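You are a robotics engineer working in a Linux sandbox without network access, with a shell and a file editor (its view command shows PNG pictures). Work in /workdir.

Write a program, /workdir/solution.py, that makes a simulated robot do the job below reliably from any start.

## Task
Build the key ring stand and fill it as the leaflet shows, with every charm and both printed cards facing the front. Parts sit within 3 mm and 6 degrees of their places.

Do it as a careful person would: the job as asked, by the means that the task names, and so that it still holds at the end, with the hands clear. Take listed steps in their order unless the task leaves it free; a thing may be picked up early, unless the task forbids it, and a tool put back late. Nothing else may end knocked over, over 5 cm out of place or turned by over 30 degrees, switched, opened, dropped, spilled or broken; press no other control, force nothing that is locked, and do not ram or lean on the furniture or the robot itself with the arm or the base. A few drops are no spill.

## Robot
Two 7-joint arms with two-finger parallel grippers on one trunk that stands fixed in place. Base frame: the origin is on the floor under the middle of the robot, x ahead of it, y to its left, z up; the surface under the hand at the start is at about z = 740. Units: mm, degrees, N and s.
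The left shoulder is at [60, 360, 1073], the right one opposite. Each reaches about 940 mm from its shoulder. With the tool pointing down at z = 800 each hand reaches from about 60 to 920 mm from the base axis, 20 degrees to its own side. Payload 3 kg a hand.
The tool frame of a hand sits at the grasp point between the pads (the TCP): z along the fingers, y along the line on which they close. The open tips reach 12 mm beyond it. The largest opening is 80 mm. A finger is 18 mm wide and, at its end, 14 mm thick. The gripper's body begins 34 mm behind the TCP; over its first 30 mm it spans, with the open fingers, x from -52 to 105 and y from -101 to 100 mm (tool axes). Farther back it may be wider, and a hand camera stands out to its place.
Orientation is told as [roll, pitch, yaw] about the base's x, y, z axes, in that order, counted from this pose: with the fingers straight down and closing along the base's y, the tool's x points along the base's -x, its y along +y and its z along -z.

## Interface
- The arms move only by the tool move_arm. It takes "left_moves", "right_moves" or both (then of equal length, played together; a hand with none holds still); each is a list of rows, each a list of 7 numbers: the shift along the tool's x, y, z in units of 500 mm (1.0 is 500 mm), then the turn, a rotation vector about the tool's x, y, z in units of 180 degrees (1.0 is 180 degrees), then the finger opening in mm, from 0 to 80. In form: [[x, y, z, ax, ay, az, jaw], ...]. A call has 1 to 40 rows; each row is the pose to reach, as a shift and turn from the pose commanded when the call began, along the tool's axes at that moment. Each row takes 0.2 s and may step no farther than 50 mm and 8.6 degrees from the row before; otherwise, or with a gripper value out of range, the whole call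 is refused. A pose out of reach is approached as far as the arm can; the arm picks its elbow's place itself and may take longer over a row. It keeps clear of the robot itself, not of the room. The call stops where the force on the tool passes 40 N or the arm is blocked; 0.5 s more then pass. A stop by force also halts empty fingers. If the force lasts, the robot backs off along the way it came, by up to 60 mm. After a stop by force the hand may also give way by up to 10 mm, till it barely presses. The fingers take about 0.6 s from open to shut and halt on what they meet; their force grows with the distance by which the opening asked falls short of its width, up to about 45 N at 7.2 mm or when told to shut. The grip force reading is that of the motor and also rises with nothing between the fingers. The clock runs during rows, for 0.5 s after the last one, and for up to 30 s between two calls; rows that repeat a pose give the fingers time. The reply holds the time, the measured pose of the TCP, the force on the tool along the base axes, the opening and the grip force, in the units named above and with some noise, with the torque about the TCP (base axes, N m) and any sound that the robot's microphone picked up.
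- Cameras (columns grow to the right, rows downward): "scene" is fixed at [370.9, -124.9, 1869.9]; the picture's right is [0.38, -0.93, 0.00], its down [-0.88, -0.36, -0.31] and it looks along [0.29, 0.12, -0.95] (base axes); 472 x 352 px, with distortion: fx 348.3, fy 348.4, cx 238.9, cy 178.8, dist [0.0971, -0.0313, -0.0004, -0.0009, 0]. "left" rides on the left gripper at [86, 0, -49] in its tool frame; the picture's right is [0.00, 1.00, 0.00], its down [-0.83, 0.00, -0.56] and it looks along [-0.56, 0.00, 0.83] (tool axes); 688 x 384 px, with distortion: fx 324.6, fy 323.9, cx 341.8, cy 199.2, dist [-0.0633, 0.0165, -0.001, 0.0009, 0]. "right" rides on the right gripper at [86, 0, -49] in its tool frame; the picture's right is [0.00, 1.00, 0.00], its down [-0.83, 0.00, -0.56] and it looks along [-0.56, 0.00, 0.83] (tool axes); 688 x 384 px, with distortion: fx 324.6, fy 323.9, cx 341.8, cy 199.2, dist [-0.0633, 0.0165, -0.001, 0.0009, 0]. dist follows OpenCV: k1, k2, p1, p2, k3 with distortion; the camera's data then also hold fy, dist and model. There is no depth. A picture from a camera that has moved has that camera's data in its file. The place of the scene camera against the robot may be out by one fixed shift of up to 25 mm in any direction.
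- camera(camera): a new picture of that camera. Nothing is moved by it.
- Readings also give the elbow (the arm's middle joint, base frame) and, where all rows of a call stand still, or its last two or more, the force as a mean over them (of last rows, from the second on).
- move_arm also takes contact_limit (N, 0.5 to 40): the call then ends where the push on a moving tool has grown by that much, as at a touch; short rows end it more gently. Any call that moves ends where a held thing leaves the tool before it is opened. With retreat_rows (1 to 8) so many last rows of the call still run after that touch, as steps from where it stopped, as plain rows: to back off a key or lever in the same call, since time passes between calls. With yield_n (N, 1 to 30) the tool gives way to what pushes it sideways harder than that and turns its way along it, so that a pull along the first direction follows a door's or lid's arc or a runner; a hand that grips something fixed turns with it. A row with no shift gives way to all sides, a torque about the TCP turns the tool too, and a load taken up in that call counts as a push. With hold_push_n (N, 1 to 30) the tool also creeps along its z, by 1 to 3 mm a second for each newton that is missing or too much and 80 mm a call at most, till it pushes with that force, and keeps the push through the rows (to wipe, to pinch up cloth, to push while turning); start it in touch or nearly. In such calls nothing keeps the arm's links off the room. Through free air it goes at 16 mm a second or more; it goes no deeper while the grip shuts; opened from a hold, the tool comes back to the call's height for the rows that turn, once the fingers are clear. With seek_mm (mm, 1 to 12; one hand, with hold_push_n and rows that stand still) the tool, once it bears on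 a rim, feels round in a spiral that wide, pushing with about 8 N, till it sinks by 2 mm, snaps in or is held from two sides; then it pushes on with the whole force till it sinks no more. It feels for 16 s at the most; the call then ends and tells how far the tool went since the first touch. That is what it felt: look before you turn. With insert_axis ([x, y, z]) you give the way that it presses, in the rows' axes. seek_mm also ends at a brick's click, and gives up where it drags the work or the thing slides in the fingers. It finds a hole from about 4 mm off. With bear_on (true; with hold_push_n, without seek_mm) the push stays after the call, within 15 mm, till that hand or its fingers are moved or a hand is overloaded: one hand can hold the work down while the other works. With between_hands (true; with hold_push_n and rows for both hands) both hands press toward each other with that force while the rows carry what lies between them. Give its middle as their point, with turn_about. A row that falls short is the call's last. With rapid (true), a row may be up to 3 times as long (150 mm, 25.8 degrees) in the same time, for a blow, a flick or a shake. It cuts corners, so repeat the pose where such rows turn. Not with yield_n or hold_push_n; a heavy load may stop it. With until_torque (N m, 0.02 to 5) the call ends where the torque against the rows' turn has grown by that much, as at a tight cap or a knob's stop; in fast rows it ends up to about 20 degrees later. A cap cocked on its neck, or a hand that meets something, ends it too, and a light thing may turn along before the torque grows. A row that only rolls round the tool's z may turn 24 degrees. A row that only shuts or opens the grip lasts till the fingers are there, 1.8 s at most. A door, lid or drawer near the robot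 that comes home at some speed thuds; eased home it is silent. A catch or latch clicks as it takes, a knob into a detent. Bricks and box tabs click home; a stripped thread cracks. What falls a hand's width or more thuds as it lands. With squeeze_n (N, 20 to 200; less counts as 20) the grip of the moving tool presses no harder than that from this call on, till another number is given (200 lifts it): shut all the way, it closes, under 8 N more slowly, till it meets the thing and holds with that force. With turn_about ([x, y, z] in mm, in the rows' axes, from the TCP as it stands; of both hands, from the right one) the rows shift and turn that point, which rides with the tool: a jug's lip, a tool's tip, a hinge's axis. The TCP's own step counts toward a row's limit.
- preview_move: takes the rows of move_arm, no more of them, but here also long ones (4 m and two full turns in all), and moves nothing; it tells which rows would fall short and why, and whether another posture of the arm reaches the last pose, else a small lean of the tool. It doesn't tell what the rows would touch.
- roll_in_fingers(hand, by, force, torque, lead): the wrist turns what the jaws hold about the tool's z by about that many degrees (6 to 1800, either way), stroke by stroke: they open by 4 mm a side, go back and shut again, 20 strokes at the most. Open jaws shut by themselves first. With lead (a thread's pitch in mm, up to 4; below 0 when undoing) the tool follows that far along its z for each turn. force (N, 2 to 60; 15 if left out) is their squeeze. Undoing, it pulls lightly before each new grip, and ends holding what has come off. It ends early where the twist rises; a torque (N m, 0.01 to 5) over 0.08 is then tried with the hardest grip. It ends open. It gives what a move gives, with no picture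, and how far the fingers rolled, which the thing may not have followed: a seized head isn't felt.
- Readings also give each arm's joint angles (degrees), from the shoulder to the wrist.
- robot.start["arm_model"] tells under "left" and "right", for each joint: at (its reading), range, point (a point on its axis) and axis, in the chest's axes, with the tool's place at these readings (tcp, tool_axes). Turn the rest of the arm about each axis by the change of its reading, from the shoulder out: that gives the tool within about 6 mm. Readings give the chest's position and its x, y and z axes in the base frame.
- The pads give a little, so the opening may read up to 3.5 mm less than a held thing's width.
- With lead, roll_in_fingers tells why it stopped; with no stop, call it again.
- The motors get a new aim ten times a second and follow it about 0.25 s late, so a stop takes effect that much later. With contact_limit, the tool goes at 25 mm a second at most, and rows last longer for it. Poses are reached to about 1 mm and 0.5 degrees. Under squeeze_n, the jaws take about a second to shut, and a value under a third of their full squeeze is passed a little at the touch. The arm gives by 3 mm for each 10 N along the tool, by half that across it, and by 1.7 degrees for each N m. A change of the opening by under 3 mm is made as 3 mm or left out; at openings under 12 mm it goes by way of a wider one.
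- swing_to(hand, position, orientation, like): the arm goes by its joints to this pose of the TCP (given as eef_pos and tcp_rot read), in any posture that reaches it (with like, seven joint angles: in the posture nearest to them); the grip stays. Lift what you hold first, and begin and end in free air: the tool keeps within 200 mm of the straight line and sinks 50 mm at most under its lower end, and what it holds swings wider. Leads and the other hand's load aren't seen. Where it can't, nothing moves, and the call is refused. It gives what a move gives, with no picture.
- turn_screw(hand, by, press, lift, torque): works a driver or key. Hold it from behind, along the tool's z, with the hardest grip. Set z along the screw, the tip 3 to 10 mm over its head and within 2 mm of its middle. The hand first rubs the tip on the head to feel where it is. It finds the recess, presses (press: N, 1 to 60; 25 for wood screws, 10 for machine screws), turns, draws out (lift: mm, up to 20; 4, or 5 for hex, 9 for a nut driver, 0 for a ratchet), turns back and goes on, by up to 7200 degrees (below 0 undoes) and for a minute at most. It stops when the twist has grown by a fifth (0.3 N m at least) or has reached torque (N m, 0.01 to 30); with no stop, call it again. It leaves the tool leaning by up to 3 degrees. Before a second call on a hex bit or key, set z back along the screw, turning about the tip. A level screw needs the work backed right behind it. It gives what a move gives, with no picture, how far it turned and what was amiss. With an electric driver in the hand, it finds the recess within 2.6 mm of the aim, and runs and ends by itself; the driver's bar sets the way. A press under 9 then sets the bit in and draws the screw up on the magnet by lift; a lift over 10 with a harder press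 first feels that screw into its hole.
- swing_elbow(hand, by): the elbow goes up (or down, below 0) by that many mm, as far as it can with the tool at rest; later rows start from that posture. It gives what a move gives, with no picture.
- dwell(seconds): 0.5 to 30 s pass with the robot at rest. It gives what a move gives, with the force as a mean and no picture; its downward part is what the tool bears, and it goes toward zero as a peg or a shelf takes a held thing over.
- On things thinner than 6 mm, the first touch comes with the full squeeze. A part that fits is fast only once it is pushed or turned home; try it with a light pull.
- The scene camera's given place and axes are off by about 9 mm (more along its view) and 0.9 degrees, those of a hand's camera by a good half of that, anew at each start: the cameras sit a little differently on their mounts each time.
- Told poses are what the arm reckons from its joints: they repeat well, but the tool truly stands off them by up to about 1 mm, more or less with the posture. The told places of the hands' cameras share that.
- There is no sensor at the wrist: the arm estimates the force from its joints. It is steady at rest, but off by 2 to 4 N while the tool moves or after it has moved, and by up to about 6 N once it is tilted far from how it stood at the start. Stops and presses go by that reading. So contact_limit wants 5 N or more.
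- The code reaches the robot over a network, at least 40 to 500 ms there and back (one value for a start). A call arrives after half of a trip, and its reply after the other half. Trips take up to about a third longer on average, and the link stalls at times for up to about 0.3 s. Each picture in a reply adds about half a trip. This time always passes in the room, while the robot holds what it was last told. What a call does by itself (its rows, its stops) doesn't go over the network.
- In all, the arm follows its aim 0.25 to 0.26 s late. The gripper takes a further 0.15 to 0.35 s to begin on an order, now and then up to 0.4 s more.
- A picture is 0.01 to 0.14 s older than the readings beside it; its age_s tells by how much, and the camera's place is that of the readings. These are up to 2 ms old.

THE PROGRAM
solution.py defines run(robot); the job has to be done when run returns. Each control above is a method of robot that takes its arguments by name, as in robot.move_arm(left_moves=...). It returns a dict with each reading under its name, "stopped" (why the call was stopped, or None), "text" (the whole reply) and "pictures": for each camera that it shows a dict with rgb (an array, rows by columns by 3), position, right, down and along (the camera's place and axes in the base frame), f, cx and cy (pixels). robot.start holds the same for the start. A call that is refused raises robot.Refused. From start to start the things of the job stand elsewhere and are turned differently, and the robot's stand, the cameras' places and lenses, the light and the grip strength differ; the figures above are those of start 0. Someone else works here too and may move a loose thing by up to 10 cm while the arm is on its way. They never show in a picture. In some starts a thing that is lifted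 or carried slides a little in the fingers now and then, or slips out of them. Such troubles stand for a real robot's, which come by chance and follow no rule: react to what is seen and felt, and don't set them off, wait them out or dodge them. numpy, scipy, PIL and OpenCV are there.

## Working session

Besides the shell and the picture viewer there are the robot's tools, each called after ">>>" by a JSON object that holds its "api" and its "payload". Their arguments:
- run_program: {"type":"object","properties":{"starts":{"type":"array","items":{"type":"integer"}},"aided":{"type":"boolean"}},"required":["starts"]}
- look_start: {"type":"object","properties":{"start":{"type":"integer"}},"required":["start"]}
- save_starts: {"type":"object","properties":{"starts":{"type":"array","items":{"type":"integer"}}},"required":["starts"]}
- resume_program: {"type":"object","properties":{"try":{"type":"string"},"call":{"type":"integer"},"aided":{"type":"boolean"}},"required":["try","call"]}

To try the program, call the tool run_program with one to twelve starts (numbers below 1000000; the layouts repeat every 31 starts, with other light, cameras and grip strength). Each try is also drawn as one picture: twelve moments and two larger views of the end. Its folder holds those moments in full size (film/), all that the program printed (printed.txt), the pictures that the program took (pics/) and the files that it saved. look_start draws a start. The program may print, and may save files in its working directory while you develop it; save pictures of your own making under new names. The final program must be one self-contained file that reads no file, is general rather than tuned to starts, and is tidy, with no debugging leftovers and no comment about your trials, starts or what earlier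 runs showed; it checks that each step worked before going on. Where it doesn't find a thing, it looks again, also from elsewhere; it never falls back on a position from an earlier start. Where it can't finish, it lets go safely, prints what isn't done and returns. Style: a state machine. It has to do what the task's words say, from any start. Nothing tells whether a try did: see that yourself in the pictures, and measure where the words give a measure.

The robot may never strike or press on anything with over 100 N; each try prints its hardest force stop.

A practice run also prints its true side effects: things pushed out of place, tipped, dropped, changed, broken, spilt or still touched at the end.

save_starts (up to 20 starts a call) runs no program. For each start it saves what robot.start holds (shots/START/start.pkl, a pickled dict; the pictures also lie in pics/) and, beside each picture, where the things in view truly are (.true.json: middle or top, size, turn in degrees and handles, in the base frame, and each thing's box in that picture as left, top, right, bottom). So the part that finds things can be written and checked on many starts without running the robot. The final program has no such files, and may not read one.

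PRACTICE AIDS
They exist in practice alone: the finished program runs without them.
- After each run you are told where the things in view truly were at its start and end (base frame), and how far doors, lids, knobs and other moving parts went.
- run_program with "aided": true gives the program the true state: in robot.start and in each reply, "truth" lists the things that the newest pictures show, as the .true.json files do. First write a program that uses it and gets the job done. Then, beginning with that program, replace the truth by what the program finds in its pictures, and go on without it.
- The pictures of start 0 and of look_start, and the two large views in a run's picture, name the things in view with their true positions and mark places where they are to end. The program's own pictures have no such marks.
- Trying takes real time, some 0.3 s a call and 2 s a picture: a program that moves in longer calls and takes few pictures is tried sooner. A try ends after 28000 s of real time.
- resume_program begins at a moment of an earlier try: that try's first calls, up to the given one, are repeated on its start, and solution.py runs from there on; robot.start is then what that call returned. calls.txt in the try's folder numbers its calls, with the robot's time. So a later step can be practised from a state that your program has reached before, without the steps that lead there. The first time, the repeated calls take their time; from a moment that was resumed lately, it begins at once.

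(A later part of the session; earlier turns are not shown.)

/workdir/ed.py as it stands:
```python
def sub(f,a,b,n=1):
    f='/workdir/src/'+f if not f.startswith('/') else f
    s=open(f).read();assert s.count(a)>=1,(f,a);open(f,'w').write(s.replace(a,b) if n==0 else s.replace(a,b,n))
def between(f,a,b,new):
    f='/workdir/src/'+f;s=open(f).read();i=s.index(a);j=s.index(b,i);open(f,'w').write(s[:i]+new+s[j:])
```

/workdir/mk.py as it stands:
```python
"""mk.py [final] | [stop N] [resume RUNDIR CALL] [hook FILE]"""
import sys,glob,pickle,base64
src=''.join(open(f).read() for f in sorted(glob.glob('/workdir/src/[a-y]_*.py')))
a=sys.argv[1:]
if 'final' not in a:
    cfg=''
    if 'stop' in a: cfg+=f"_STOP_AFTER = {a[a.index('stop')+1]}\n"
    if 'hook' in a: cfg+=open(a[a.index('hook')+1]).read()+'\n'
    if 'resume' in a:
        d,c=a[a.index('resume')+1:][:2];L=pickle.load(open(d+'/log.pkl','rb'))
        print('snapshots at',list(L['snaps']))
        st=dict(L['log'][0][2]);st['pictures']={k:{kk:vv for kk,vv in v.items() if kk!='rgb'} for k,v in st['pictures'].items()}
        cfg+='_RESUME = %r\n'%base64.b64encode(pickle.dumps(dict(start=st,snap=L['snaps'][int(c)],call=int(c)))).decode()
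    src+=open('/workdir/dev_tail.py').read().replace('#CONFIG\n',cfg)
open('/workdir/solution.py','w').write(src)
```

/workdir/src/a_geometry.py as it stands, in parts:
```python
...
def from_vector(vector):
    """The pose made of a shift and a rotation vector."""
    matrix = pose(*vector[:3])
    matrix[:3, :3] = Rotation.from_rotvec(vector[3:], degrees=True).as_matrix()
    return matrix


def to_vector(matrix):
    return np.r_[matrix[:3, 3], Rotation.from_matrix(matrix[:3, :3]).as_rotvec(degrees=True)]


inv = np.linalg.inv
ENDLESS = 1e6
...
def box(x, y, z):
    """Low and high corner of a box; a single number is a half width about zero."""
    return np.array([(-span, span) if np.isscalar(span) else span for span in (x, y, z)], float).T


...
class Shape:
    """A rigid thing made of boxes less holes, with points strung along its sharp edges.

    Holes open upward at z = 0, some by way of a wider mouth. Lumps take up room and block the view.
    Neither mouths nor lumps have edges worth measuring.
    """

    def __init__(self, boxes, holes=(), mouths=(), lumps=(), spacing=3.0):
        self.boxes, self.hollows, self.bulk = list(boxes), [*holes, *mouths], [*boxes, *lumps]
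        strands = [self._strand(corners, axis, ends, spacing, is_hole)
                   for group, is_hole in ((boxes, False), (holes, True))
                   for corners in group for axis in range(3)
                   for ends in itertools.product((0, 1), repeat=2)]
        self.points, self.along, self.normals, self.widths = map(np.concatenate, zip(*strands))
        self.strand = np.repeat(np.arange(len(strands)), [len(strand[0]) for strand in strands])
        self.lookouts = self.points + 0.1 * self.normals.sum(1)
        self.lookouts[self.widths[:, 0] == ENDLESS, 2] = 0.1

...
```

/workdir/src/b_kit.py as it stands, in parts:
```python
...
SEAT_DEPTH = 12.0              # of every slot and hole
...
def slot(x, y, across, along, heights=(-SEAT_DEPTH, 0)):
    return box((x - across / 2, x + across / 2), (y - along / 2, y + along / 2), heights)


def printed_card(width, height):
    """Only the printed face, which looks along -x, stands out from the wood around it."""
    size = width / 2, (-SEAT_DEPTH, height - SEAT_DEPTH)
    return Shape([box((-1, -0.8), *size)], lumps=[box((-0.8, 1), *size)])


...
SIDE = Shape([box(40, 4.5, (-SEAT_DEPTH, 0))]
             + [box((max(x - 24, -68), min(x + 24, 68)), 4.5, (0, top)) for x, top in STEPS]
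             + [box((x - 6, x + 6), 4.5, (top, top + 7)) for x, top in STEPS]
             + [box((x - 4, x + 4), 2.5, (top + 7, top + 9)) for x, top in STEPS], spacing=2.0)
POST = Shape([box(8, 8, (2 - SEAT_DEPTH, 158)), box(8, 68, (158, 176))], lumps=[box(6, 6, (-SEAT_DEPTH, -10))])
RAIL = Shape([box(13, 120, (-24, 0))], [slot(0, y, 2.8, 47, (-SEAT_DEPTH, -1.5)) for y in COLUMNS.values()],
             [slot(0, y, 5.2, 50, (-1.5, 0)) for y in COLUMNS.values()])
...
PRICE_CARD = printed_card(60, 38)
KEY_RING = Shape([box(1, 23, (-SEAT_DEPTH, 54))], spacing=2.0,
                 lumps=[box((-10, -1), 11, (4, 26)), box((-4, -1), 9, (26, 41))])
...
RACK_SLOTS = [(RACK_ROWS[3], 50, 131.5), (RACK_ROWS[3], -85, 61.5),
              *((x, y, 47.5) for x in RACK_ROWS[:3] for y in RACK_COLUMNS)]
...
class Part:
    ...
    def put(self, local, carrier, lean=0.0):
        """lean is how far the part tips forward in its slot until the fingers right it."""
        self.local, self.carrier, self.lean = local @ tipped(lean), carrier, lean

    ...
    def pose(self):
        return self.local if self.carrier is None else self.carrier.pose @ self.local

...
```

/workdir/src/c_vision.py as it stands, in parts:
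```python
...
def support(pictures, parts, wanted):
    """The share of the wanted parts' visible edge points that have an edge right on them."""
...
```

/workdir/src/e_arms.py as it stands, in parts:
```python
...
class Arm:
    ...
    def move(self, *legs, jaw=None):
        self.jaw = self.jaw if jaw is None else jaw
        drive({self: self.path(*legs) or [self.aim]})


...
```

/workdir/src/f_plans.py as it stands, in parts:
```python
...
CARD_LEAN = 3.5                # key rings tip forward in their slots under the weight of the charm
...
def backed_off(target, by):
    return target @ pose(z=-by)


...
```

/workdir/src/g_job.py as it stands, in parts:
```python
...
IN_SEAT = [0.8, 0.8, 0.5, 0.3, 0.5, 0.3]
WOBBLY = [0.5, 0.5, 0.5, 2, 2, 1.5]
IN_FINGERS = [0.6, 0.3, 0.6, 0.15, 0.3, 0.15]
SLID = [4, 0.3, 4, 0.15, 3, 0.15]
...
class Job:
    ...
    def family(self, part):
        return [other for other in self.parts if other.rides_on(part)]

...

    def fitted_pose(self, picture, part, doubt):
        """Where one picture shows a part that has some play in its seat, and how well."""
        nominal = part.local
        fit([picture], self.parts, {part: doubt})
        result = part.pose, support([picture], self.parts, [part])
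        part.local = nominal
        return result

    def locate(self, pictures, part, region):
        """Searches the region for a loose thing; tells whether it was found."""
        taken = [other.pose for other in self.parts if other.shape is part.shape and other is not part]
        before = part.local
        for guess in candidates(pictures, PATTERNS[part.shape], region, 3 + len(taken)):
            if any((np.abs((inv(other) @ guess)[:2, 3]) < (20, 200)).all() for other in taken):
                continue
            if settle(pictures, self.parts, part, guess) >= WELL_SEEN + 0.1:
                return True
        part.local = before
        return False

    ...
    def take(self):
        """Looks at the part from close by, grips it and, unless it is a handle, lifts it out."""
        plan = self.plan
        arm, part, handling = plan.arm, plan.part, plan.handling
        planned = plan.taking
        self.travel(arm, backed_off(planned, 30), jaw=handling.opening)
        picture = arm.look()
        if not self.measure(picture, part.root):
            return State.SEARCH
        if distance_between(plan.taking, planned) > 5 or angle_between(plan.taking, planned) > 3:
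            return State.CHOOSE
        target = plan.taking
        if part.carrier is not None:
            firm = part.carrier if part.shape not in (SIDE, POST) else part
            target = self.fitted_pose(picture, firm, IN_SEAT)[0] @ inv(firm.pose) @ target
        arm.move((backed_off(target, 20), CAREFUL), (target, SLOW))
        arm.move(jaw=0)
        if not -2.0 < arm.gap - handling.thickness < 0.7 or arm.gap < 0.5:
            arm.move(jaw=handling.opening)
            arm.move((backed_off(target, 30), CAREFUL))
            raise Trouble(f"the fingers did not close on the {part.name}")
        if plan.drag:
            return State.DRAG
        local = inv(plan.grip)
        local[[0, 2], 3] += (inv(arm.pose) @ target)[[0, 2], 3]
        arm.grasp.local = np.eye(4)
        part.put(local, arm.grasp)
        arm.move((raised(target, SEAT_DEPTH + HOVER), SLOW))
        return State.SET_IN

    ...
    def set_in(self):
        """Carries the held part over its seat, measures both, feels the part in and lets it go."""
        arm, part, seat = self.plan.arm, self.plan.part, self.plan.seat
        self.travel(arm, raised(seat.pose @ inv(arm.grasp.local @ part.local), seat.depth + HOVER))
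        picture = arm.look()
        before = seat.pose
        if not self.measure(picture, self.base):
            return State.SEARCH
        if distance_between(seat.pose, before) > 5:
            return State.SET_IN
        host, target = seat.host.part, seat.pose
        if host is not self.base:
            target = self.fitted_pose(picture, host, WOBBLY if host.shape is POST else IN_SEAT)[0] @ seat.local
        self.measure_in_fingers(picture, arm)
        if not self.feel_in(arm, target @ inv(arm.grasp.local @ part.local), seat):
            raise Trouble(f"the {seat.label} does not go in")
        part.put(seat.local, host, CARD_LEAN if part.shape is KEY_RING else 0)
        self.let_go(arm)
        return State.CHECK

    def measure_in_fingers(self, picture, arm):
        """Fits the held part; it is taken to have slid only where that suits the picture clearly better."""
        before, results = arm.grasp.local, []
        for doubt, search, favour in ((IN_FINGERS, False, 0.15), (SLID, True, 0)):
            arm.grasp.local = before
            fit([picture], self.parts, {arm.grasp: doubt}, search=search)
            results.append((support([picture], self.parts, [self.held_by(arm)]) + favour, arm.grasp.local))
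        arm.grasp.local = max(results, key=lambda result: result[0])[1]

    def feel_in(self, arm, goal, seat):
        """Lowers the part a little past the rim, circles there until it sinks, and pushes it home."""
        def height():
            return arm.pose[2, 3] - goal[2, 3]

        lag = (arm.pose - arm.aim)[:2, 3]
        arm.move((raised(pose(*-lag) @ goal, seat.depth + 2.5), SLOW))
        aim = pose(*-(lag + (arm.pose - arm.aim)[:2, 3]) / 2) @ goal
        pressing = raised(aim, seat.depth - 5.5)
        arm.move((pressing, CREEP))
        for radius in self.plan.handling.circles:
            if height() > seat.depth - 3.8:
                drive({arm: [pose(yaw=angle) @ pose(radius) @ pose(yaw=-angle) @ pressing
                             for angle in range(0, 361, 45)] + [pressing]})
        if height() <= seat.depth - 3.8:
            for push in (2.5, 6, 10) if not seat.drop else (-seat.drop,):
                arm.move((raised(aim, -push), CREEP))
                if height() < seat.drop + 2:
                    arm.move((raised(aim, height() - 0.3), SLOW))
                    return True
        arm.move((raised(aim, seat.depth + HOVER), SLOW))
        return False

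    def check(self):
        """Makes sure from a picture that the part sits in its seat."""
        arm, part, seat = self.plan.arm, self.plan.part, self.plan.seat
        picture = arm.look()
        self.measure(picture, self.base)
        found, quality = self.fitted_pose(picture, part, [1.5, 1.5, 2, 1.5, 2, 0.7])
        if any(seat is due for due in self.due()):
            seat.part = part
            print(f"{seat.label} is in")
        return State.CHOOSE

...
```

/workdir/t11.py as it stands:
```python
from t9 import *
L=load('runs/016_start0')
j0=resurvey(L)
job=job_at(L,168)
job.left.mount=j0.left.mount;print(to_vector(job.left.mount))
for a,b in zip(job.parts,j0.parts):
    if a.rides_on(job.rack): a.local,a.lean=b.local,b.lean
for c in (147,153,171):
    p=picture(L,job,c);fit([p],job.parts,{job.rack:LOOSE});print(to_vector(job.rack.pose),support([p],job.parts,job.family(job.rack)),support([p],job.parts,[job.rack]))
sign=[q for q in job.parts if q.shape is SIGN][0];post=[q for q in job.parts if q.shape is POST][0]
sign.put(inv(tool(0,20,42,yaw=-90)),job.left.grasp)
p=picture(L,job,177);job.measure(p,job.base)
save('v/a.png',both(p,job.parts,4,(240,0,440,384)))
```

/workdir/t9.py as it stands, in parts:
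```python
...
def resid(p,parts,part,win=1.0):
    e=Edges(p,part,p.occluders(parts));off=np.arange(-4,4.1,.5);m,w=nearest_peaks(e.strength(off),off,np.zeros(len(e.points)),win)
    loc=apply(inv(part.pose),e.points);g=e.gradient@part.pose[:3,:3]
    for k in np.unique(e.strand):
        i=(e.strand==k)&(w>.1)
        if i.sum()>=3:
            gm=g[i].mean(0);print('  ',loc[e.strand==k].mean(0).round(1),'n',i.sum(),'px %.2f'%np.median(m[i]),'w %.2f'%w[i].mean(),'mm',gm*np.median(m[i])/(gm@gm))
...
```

View /workdir/v/a.png

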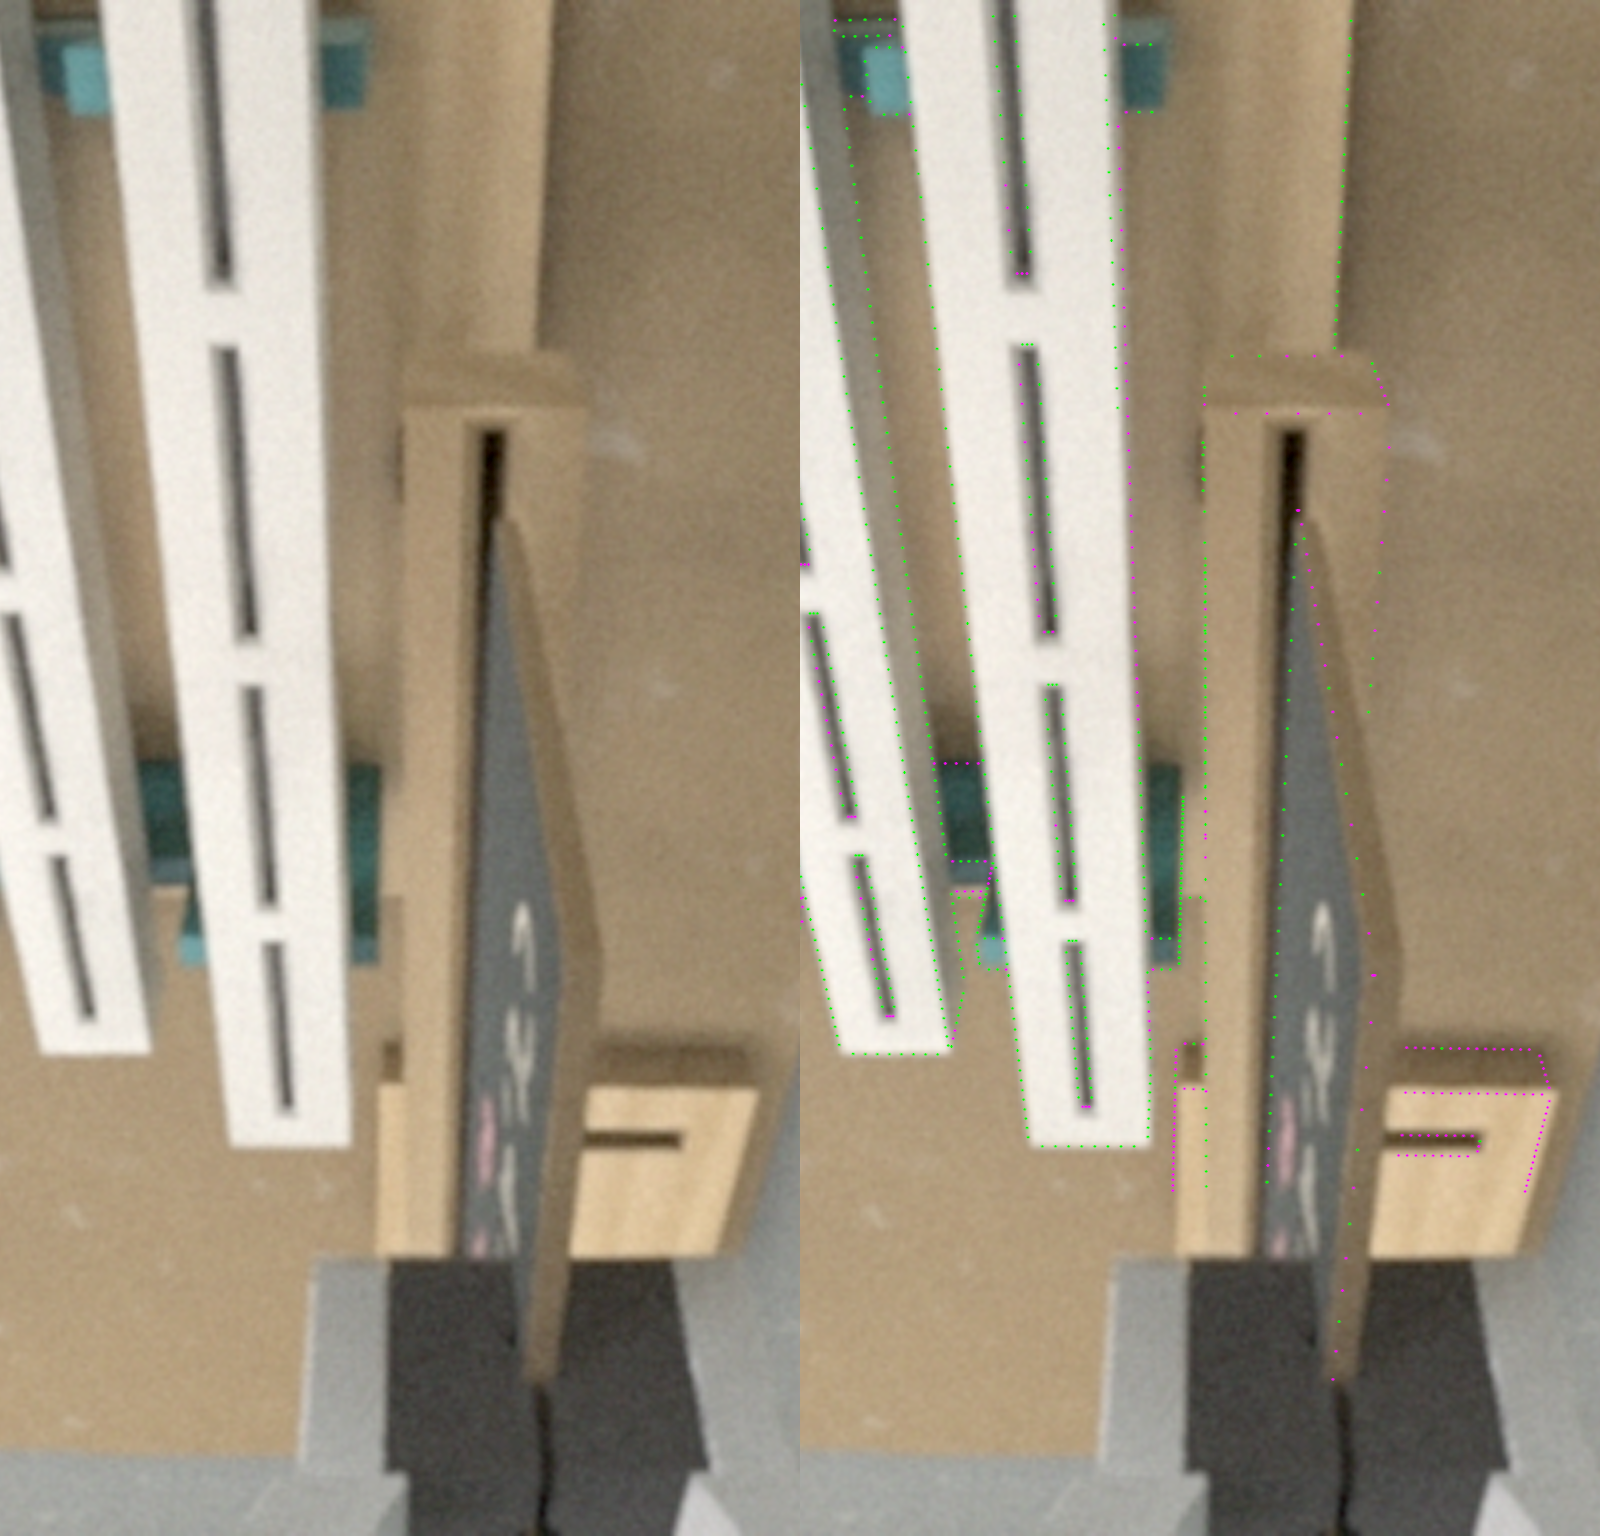

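```bash
cd /workdir && python - <<'EOF'
from ed import *
sub('a_geometry.py',"self.lookouts[self.widths[:, 0] == ENDLESS, 2] = 0.1","self.lookouts[self.widths[:, 0] == ENDLESS, 2] = max(high[2] for _, high in boxes) + 0.1")
sub('a_geometry.py',"Holes open upward at z = 0, some by way","Holes open at its top, some by way")
between('b_kit.py',"def printed_card","BASE = ","")
between('b_kit.py',"POST = Shape","RAIL = ",'''POST = Shape([box(8, 8, (-10, 158)), box(8, 68, (158, 176))], [slot(0, 0, 2.8, 131, (164, 174.5))],
             [slot(0, 0, 5.4, 134, (174.5, 176))], lumps=[box(6, 6, (-SEAT_DEPTH, -10))], spacing=2.0)
''')
between('b_kit.py',"SIGN = ","KEY_RING = ",'''SIGN = Shape([box(1, 65, (-SEAT_DEPTH, 44))], spacing=2.0)
PRICE_CARD = Shape([box(1, 30, (-SEAT_DEPTH, 26))], spacing=2.0)
''')
between('g_job.py',"    def fitted_pose(","    def locate(",'''    def refit(self, picture, part, near, far):
        """Fits a part that has some play; it counts as far from where it was only if that is plain to see."""
        before, results = part.local, []
        seen = self.family(part) if part.shape is None else [part]
        for doubt, search, favour in ((near, False, 0), (far, True, -0.15)):
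            part.local = before
            fit([picture], self.parts, {part: doubt}, search=search)
            results.append((support([picture], self.parts, seen) + favour, part.local))
        quality, part.local = max(results, key=lambda result: result[0])
        return quality

    def seen_pose(self, picture, part):
        """Where one picture shows a part that stands in a seat, and how well."""
        nominal = part.local
        quality = self.refit(picture, part, IN_SEAT, ASKEW)
        seen, part.local = part.pose, nominal
        return seen, quality

''')
between('g_job.py',"        if part.carrier is not None:\n            firm","        arm.move((backed_off(target, 20)",'''        firm = part if part.shape in (SIDE, POST, RAIL) else part.carrier
        if firm.carrier is not None:
            target = self.seen_pose(picture, firm)[0] @ inv(firm.pose) @ target
''')
between('g_job.py',"            target = self.fitted_pose(picture, host","        if not self.feel_in",'''            target = self.seen_pose(picture, host)[0] @ seat.local
        self.refit(picture, arm.grasp, IN_FINGERS, SLID)
''')
between('g_job.py',"    def measure_in_fingers","    def feel_in","")
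sub('g_job.py',"self.fitted_pose(picture, part, [1.5, 1.5, 2, 1.5, 2, 0.7])","self.seen_pose(picture, part)")
sub('g_job.py',"WOBBLY = [0.5, 0.5, 0.5, 2, 2, 1.5]","ASKEW = [1.5, 1.5, 3, 2, 2, 1]")
EOF
cat >> t11.py <<'EOF'
_fit=fit
def fit(pictures, parts, doubts, *a, **k):
    before = {p: p.pose for p in doubts}
    r = _fit(pictures, parts, doubts, *a, **k)
    for p in doubts: print('      fit', p.name, to_vector(inv(before[p]) @ p.pose),support(pictures,parts,job.family(p)))
import devlib;devlib.fit=fit
print(job.seen_pose(p,post)[1],job.refit(p,job.left.grasp,IN_FINGERS,SLID))
resid(p,job.parts,post);resid(p,job.parts,sign)
EOF
python t11.py
cat > hook1.py <<'EOF'
def _HOOK(job,R):
    job.left.mount=from_vector(np.array([84.44,-8.67,-45.96,-26.96,-26.49,86.94]))
    job.rack.local=pose(702.5,270,768)
    for p,(x,y,_) in zip(job.family(job.rack)[1:],RACK_SLOTS): p.put(pose(x,y,2),job.rack,CARD_LEAN if p.shape is KEY_RING else 0)
EOF
python mk.py resume runs/016_start0 143 hook hook1.py
```

```text
[ 84.42  -8.68 -46.05 -26.95 -26.48  86.94]
[702.96 270.68 769.26   0.05  -0.12   0.21] 0.7324350336862367 0.653558052434457
[703.12 270.7  769.56   0.    -0.07   0.29] 0.7640671273445212 0.7132075471698113
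[702.97 270.67 769.16  -0.02  -0.11   0.28] 0.7551020408163265 0.699443413729128
      fit post [-0.09  0.02 -0.05 -0.05 -0.01 -0.05] 0.8395061728395061
      fit post [-1.59  0.11  1.66 -0.51 -3.86  0.33] 0.46417445482866043
      fit grasp [ 0.03 -0.3   0.47 -0.08 -0.09 -0.07] 0.8444444444444444
      fit grasp [-0.93 -0.04  1.85 -0.05 -0.83 -0.03] 0.8805970149253731
0.8395061728395061 0.8444444444444444
   [ -8.    8.  139.2] n 16 px -0.19 w 0.58 mm [-0.1  0.  -0. ]
   [  0.  68. 158.] n 6 px -0.09 w 0.43 mm [-0.   -0.03  0.01]
   [  0.  68. 176.] n 8 px 0.50 w 0.62 mm [-0.    0.16 -0.05]
   [ -8.   16.8 176. ] n 48 px 0.16 w 0.59 mm [-0.07  0.    0.  ]
   [  8.   50.3 176. ] n 15 px 0.49 w 0.33 mm [-0.18  0.   -0.03]
   [  8.  68. 167.] n 6 px 0.07 w 0.29 mm [ 0.02  0.01 -0.  ]
   [ -1.4  14.9 174.5] n 50 px -0.01 w 0.79 mm [0. 0. 0.]
   [  1.4  61.5 174.5] n 3 px 1.09 w 0.84 mm [-0.39  0.   -0.03]
   [ -1.   21.7 -12. ] n 41 px -0.46 w 0.69 mm [0.18 0.   0.01]
   [-1.  47.3 44. ] n 17 px 0.16 w 0.58 mm [-0.03 -0.   -0.01]
   [ 1.  47.3 44. ] n 15 px 0.35 w 0.71 mm [-0.07  0.   -0.01]
   [-1.  65.  19.9] n 23 px -0.03 w 0.53 mm [-0.01 -0.   -0.  ]
   [ 1. 65. 16.] n 28 px 0.03 w 0.63 mm [0.01 0.   0.  ]
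snapshots at [25, 44, 55, 72, 89, 109, 126, 143, 150, 156, 162, 168]
```

>>> {"api": "resume_program", "payload": {"try": "runs/016_start0", "call": 143}}

```text
start 0: the program ran to its end; ended at 811 s after 354 calls; force stops 0; side effects: none; picture: runs/017_start0/film.png
truly, at the start (base frame, mm): key ring stand base middle [711.0, -22.0, 759.0], turned 81.0 degrees; stepped side middle [795.0, -230.0, 802.0], turned -90.0 degrees; stepped side middle [795.0, -300.0, 802.0], turned -90.0 degrees; slotted rail middle [533.0, -331.0, 757.0], turned 90.0 degrees; slotted rail middle [629.0, -325.0, 761.0], turned -90.0 degrees; slotted rail middle [686.0, -325.0, 761.0], turned -90.0 degrees; carded pig key ring middle [659.0, 238.0, 791.0], turned -90.0 degrees; carded pig key ring middle [584.0, 302.0, 791.0], turned -90.0 degrees; carded pig key ring middle [734.0, 366.0, 791.0], turned -90.0 degrees; carded bear key ring middle [584.0, 174.0, 791.0], turned -90.0 degrees; carded bear key ring middle [734.0, 238.0, 791.0], turned -90.0 degrees; carded bear key ring middle [659.0, 366.0, 791.0], turned -90.0 degrees; carded cat key ring middle [584.0, 366.0, 791.0], turned -90.0 degrees; carded cat key ring middle [659.0, 174.0, 791.0], turned -90.0 degrees; carded cat key ring middle [734.0, 302.0, 791.0], turned -90.0 degrees; carded frog key ring middle [659.0, 302.0, 791.0], turned -90.0 degrees
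truly, at the end (base frame, mm): key ring stand base middle [663.0, -6.0, 759.0], turned -88.0 degrees; stepped side middle [661.0, 79.0, 802.0], turned -88.0 degrees; stepped side middle [666.0, -91.0, 802.0], turned -88.0 degrees; slotted rail middle [712.0, -5.0, 851.0], turned 92.0 degrees; slotted rail middle [615.0, -7.0, 795.0], turned -88.0 degrees; slotted rail middle [663.0, -5.0, 823.0], turned -88.0 degrees; carded pig key ring middle [658.0, 238.0, 791.0], turned -90.0 degrees; carded pig key ring middle [606.0, 79.0, 829.0], turned -88.0 degrees; carded pig key ring middle [733.0, 366.0, 791.0], turned -90.0 degrees; carded bear key ring middle [608.0, 23.0, 829.0], turned -88.0 degrees; carded bear key ring middle [733.0, 238.0, 791.0], turned -90.0 degrees; carded bear key ring middle [658.0, 366.0, 791.0], turned -90.0 degrees; carded cat key ring middle [609.0, -35.0, 829.0], turned -88.0 degrees; carded cat key ring middle [658.0, -34.0, 857.0], turned -88.0 degrees; carded cat key ring middle [706.0, -33.0, 885.0], turned -88.0 degrees; carded frog key ring middle [707.0, -91.0, 885.0], turned -88.0 degrees
base 0.27
the base was found again
  [set_in]
    #480 776s move l n17 [666.  -98.1 912.7] e [-0.   0.9 -0.3  0.1 -0.3  0.3] F [-0.6  0.9  0.4] gap 1.0 44.7 
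    #481 777s dwel l n0 [666.1 -98.  913. ] e [ 0.1  1.   0.   0.1 -0.3  0.3] F [-0.8  1.3  0.3] gap 1.0 45.4 
    #482 cam left
      fit base [ 0.7  -0.37  1.21  0.12  0.07  0.  ]
      support base 0.51
  [search]
    #483 782s move l n17 [ 614.1   -3.6 1029.8] e [ 0.3  0.3 -0.2 -0.1 -0.1  0.1] F [-0.4  0.4 -0.1] gap 1.0 45.1 
    #484 784s dwel l n0 [ 614.1   -3.6 1029.7] e [ 0.3  0.3 -0.3 -0.1 -0.1  0.1] F [-0.5  0.3 -0.1] gap 1.0 44.8 
    #485 cam left
      fit base [ 2.49 -0.08  1.21 -0.05 -0.32 -0.29]
      support base 0.7
      support base 0.3
the base was found again
  [set_in]
    #486 789s move l n17 [666.3 -98.8 912.7] e [ 0.3  0.2 -0.1  0.1  0.   0.2] F [-0.4  0.8  0.4] gap 1.0 44.8 
    #487 790s dwel l n0 [666.3 -98.8 913.2] e [0.3 0.2 0.4 0.  0.  0.2] F [-1.2  0.3 -0.4] gap 1.0 45.0 
    #488 cam left
      fit base [ 0.65 -0.43  1.38 -0.02 -0.    0.04]
      support base 0.53
  [search]
    #489 795s move l n17 [ 614.1   -3.2 1030. ] e [ 0.3  0.7  0.  -0.  -0.1 -0.1] F [-1.9  1.2  0. ] gap 1.0 45.5 
    #490 796s dwel l n0 [ 614.1   -3.4 1030.1] e [0.3 0.5 0.1 0.  0.  0.2] F [-0.3  0.5  0.5] gap 1.0 45.2 
    #491 cam left
      fit base [ 0.06  0.04  1.29 -0.05 -0.31 -0.28]
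      support base 0.72
      support base 0.3
the base was found again
  [set_in]
    #492 802s move l n17 [666.3 -98.8 912.4] e [ 0.2  0.1 -0.5  0.1  0.   0.4] F [-0.1  0.8  0.7] gap 1.0 44.8 
    #493 803s dwel l n0 [666.3 -98.6 912.6] e [ 0.2  0.3 -0.3  0.1  0.  -0.1] F [-0.2 -0.4  0.8] gap 1.0 44.7 
    #494 cam left
      fit base [ 0.57 -0.4   1.28  0.12  0.11  0.03]
      support base 0.52
  [search]
    #495 808s move l n17 [ 615.7   -6.2 1030.5] e [ 1.8 -2.3  0.5 -0.1  0.1 -1.7] F [ 0.7 -0.5  1.3] gap 0.0 34.9 stopped in row 17 (left hand): the held thing left the tool; the commanded pose is now the measured one
search: stopped in row 17 (left hand): the held thing left the tool; the commanded pose is now the measured one
  [finish]
    #496 810s move l n11 [ 439.   380.4 1060. ] e [-1.   0.4  0.  -0.1  0.2 -0.1] F [-0.2 -0.3 -0.5] gap 0.0 34.4 
    #497 811s move r n1 [ 440.  -379.6 1060.4] e [ 0.   0.4  0.4 -0.1  0.  -0.1] F [-0.5 -0.5 -0.3] gap 14.0 0.0 
not done: white key ring in row 2, blue key ring in row 2, blue key ring in row 3, yellow key ring in row 3, yellow key ring in row 2
END 811.3
```

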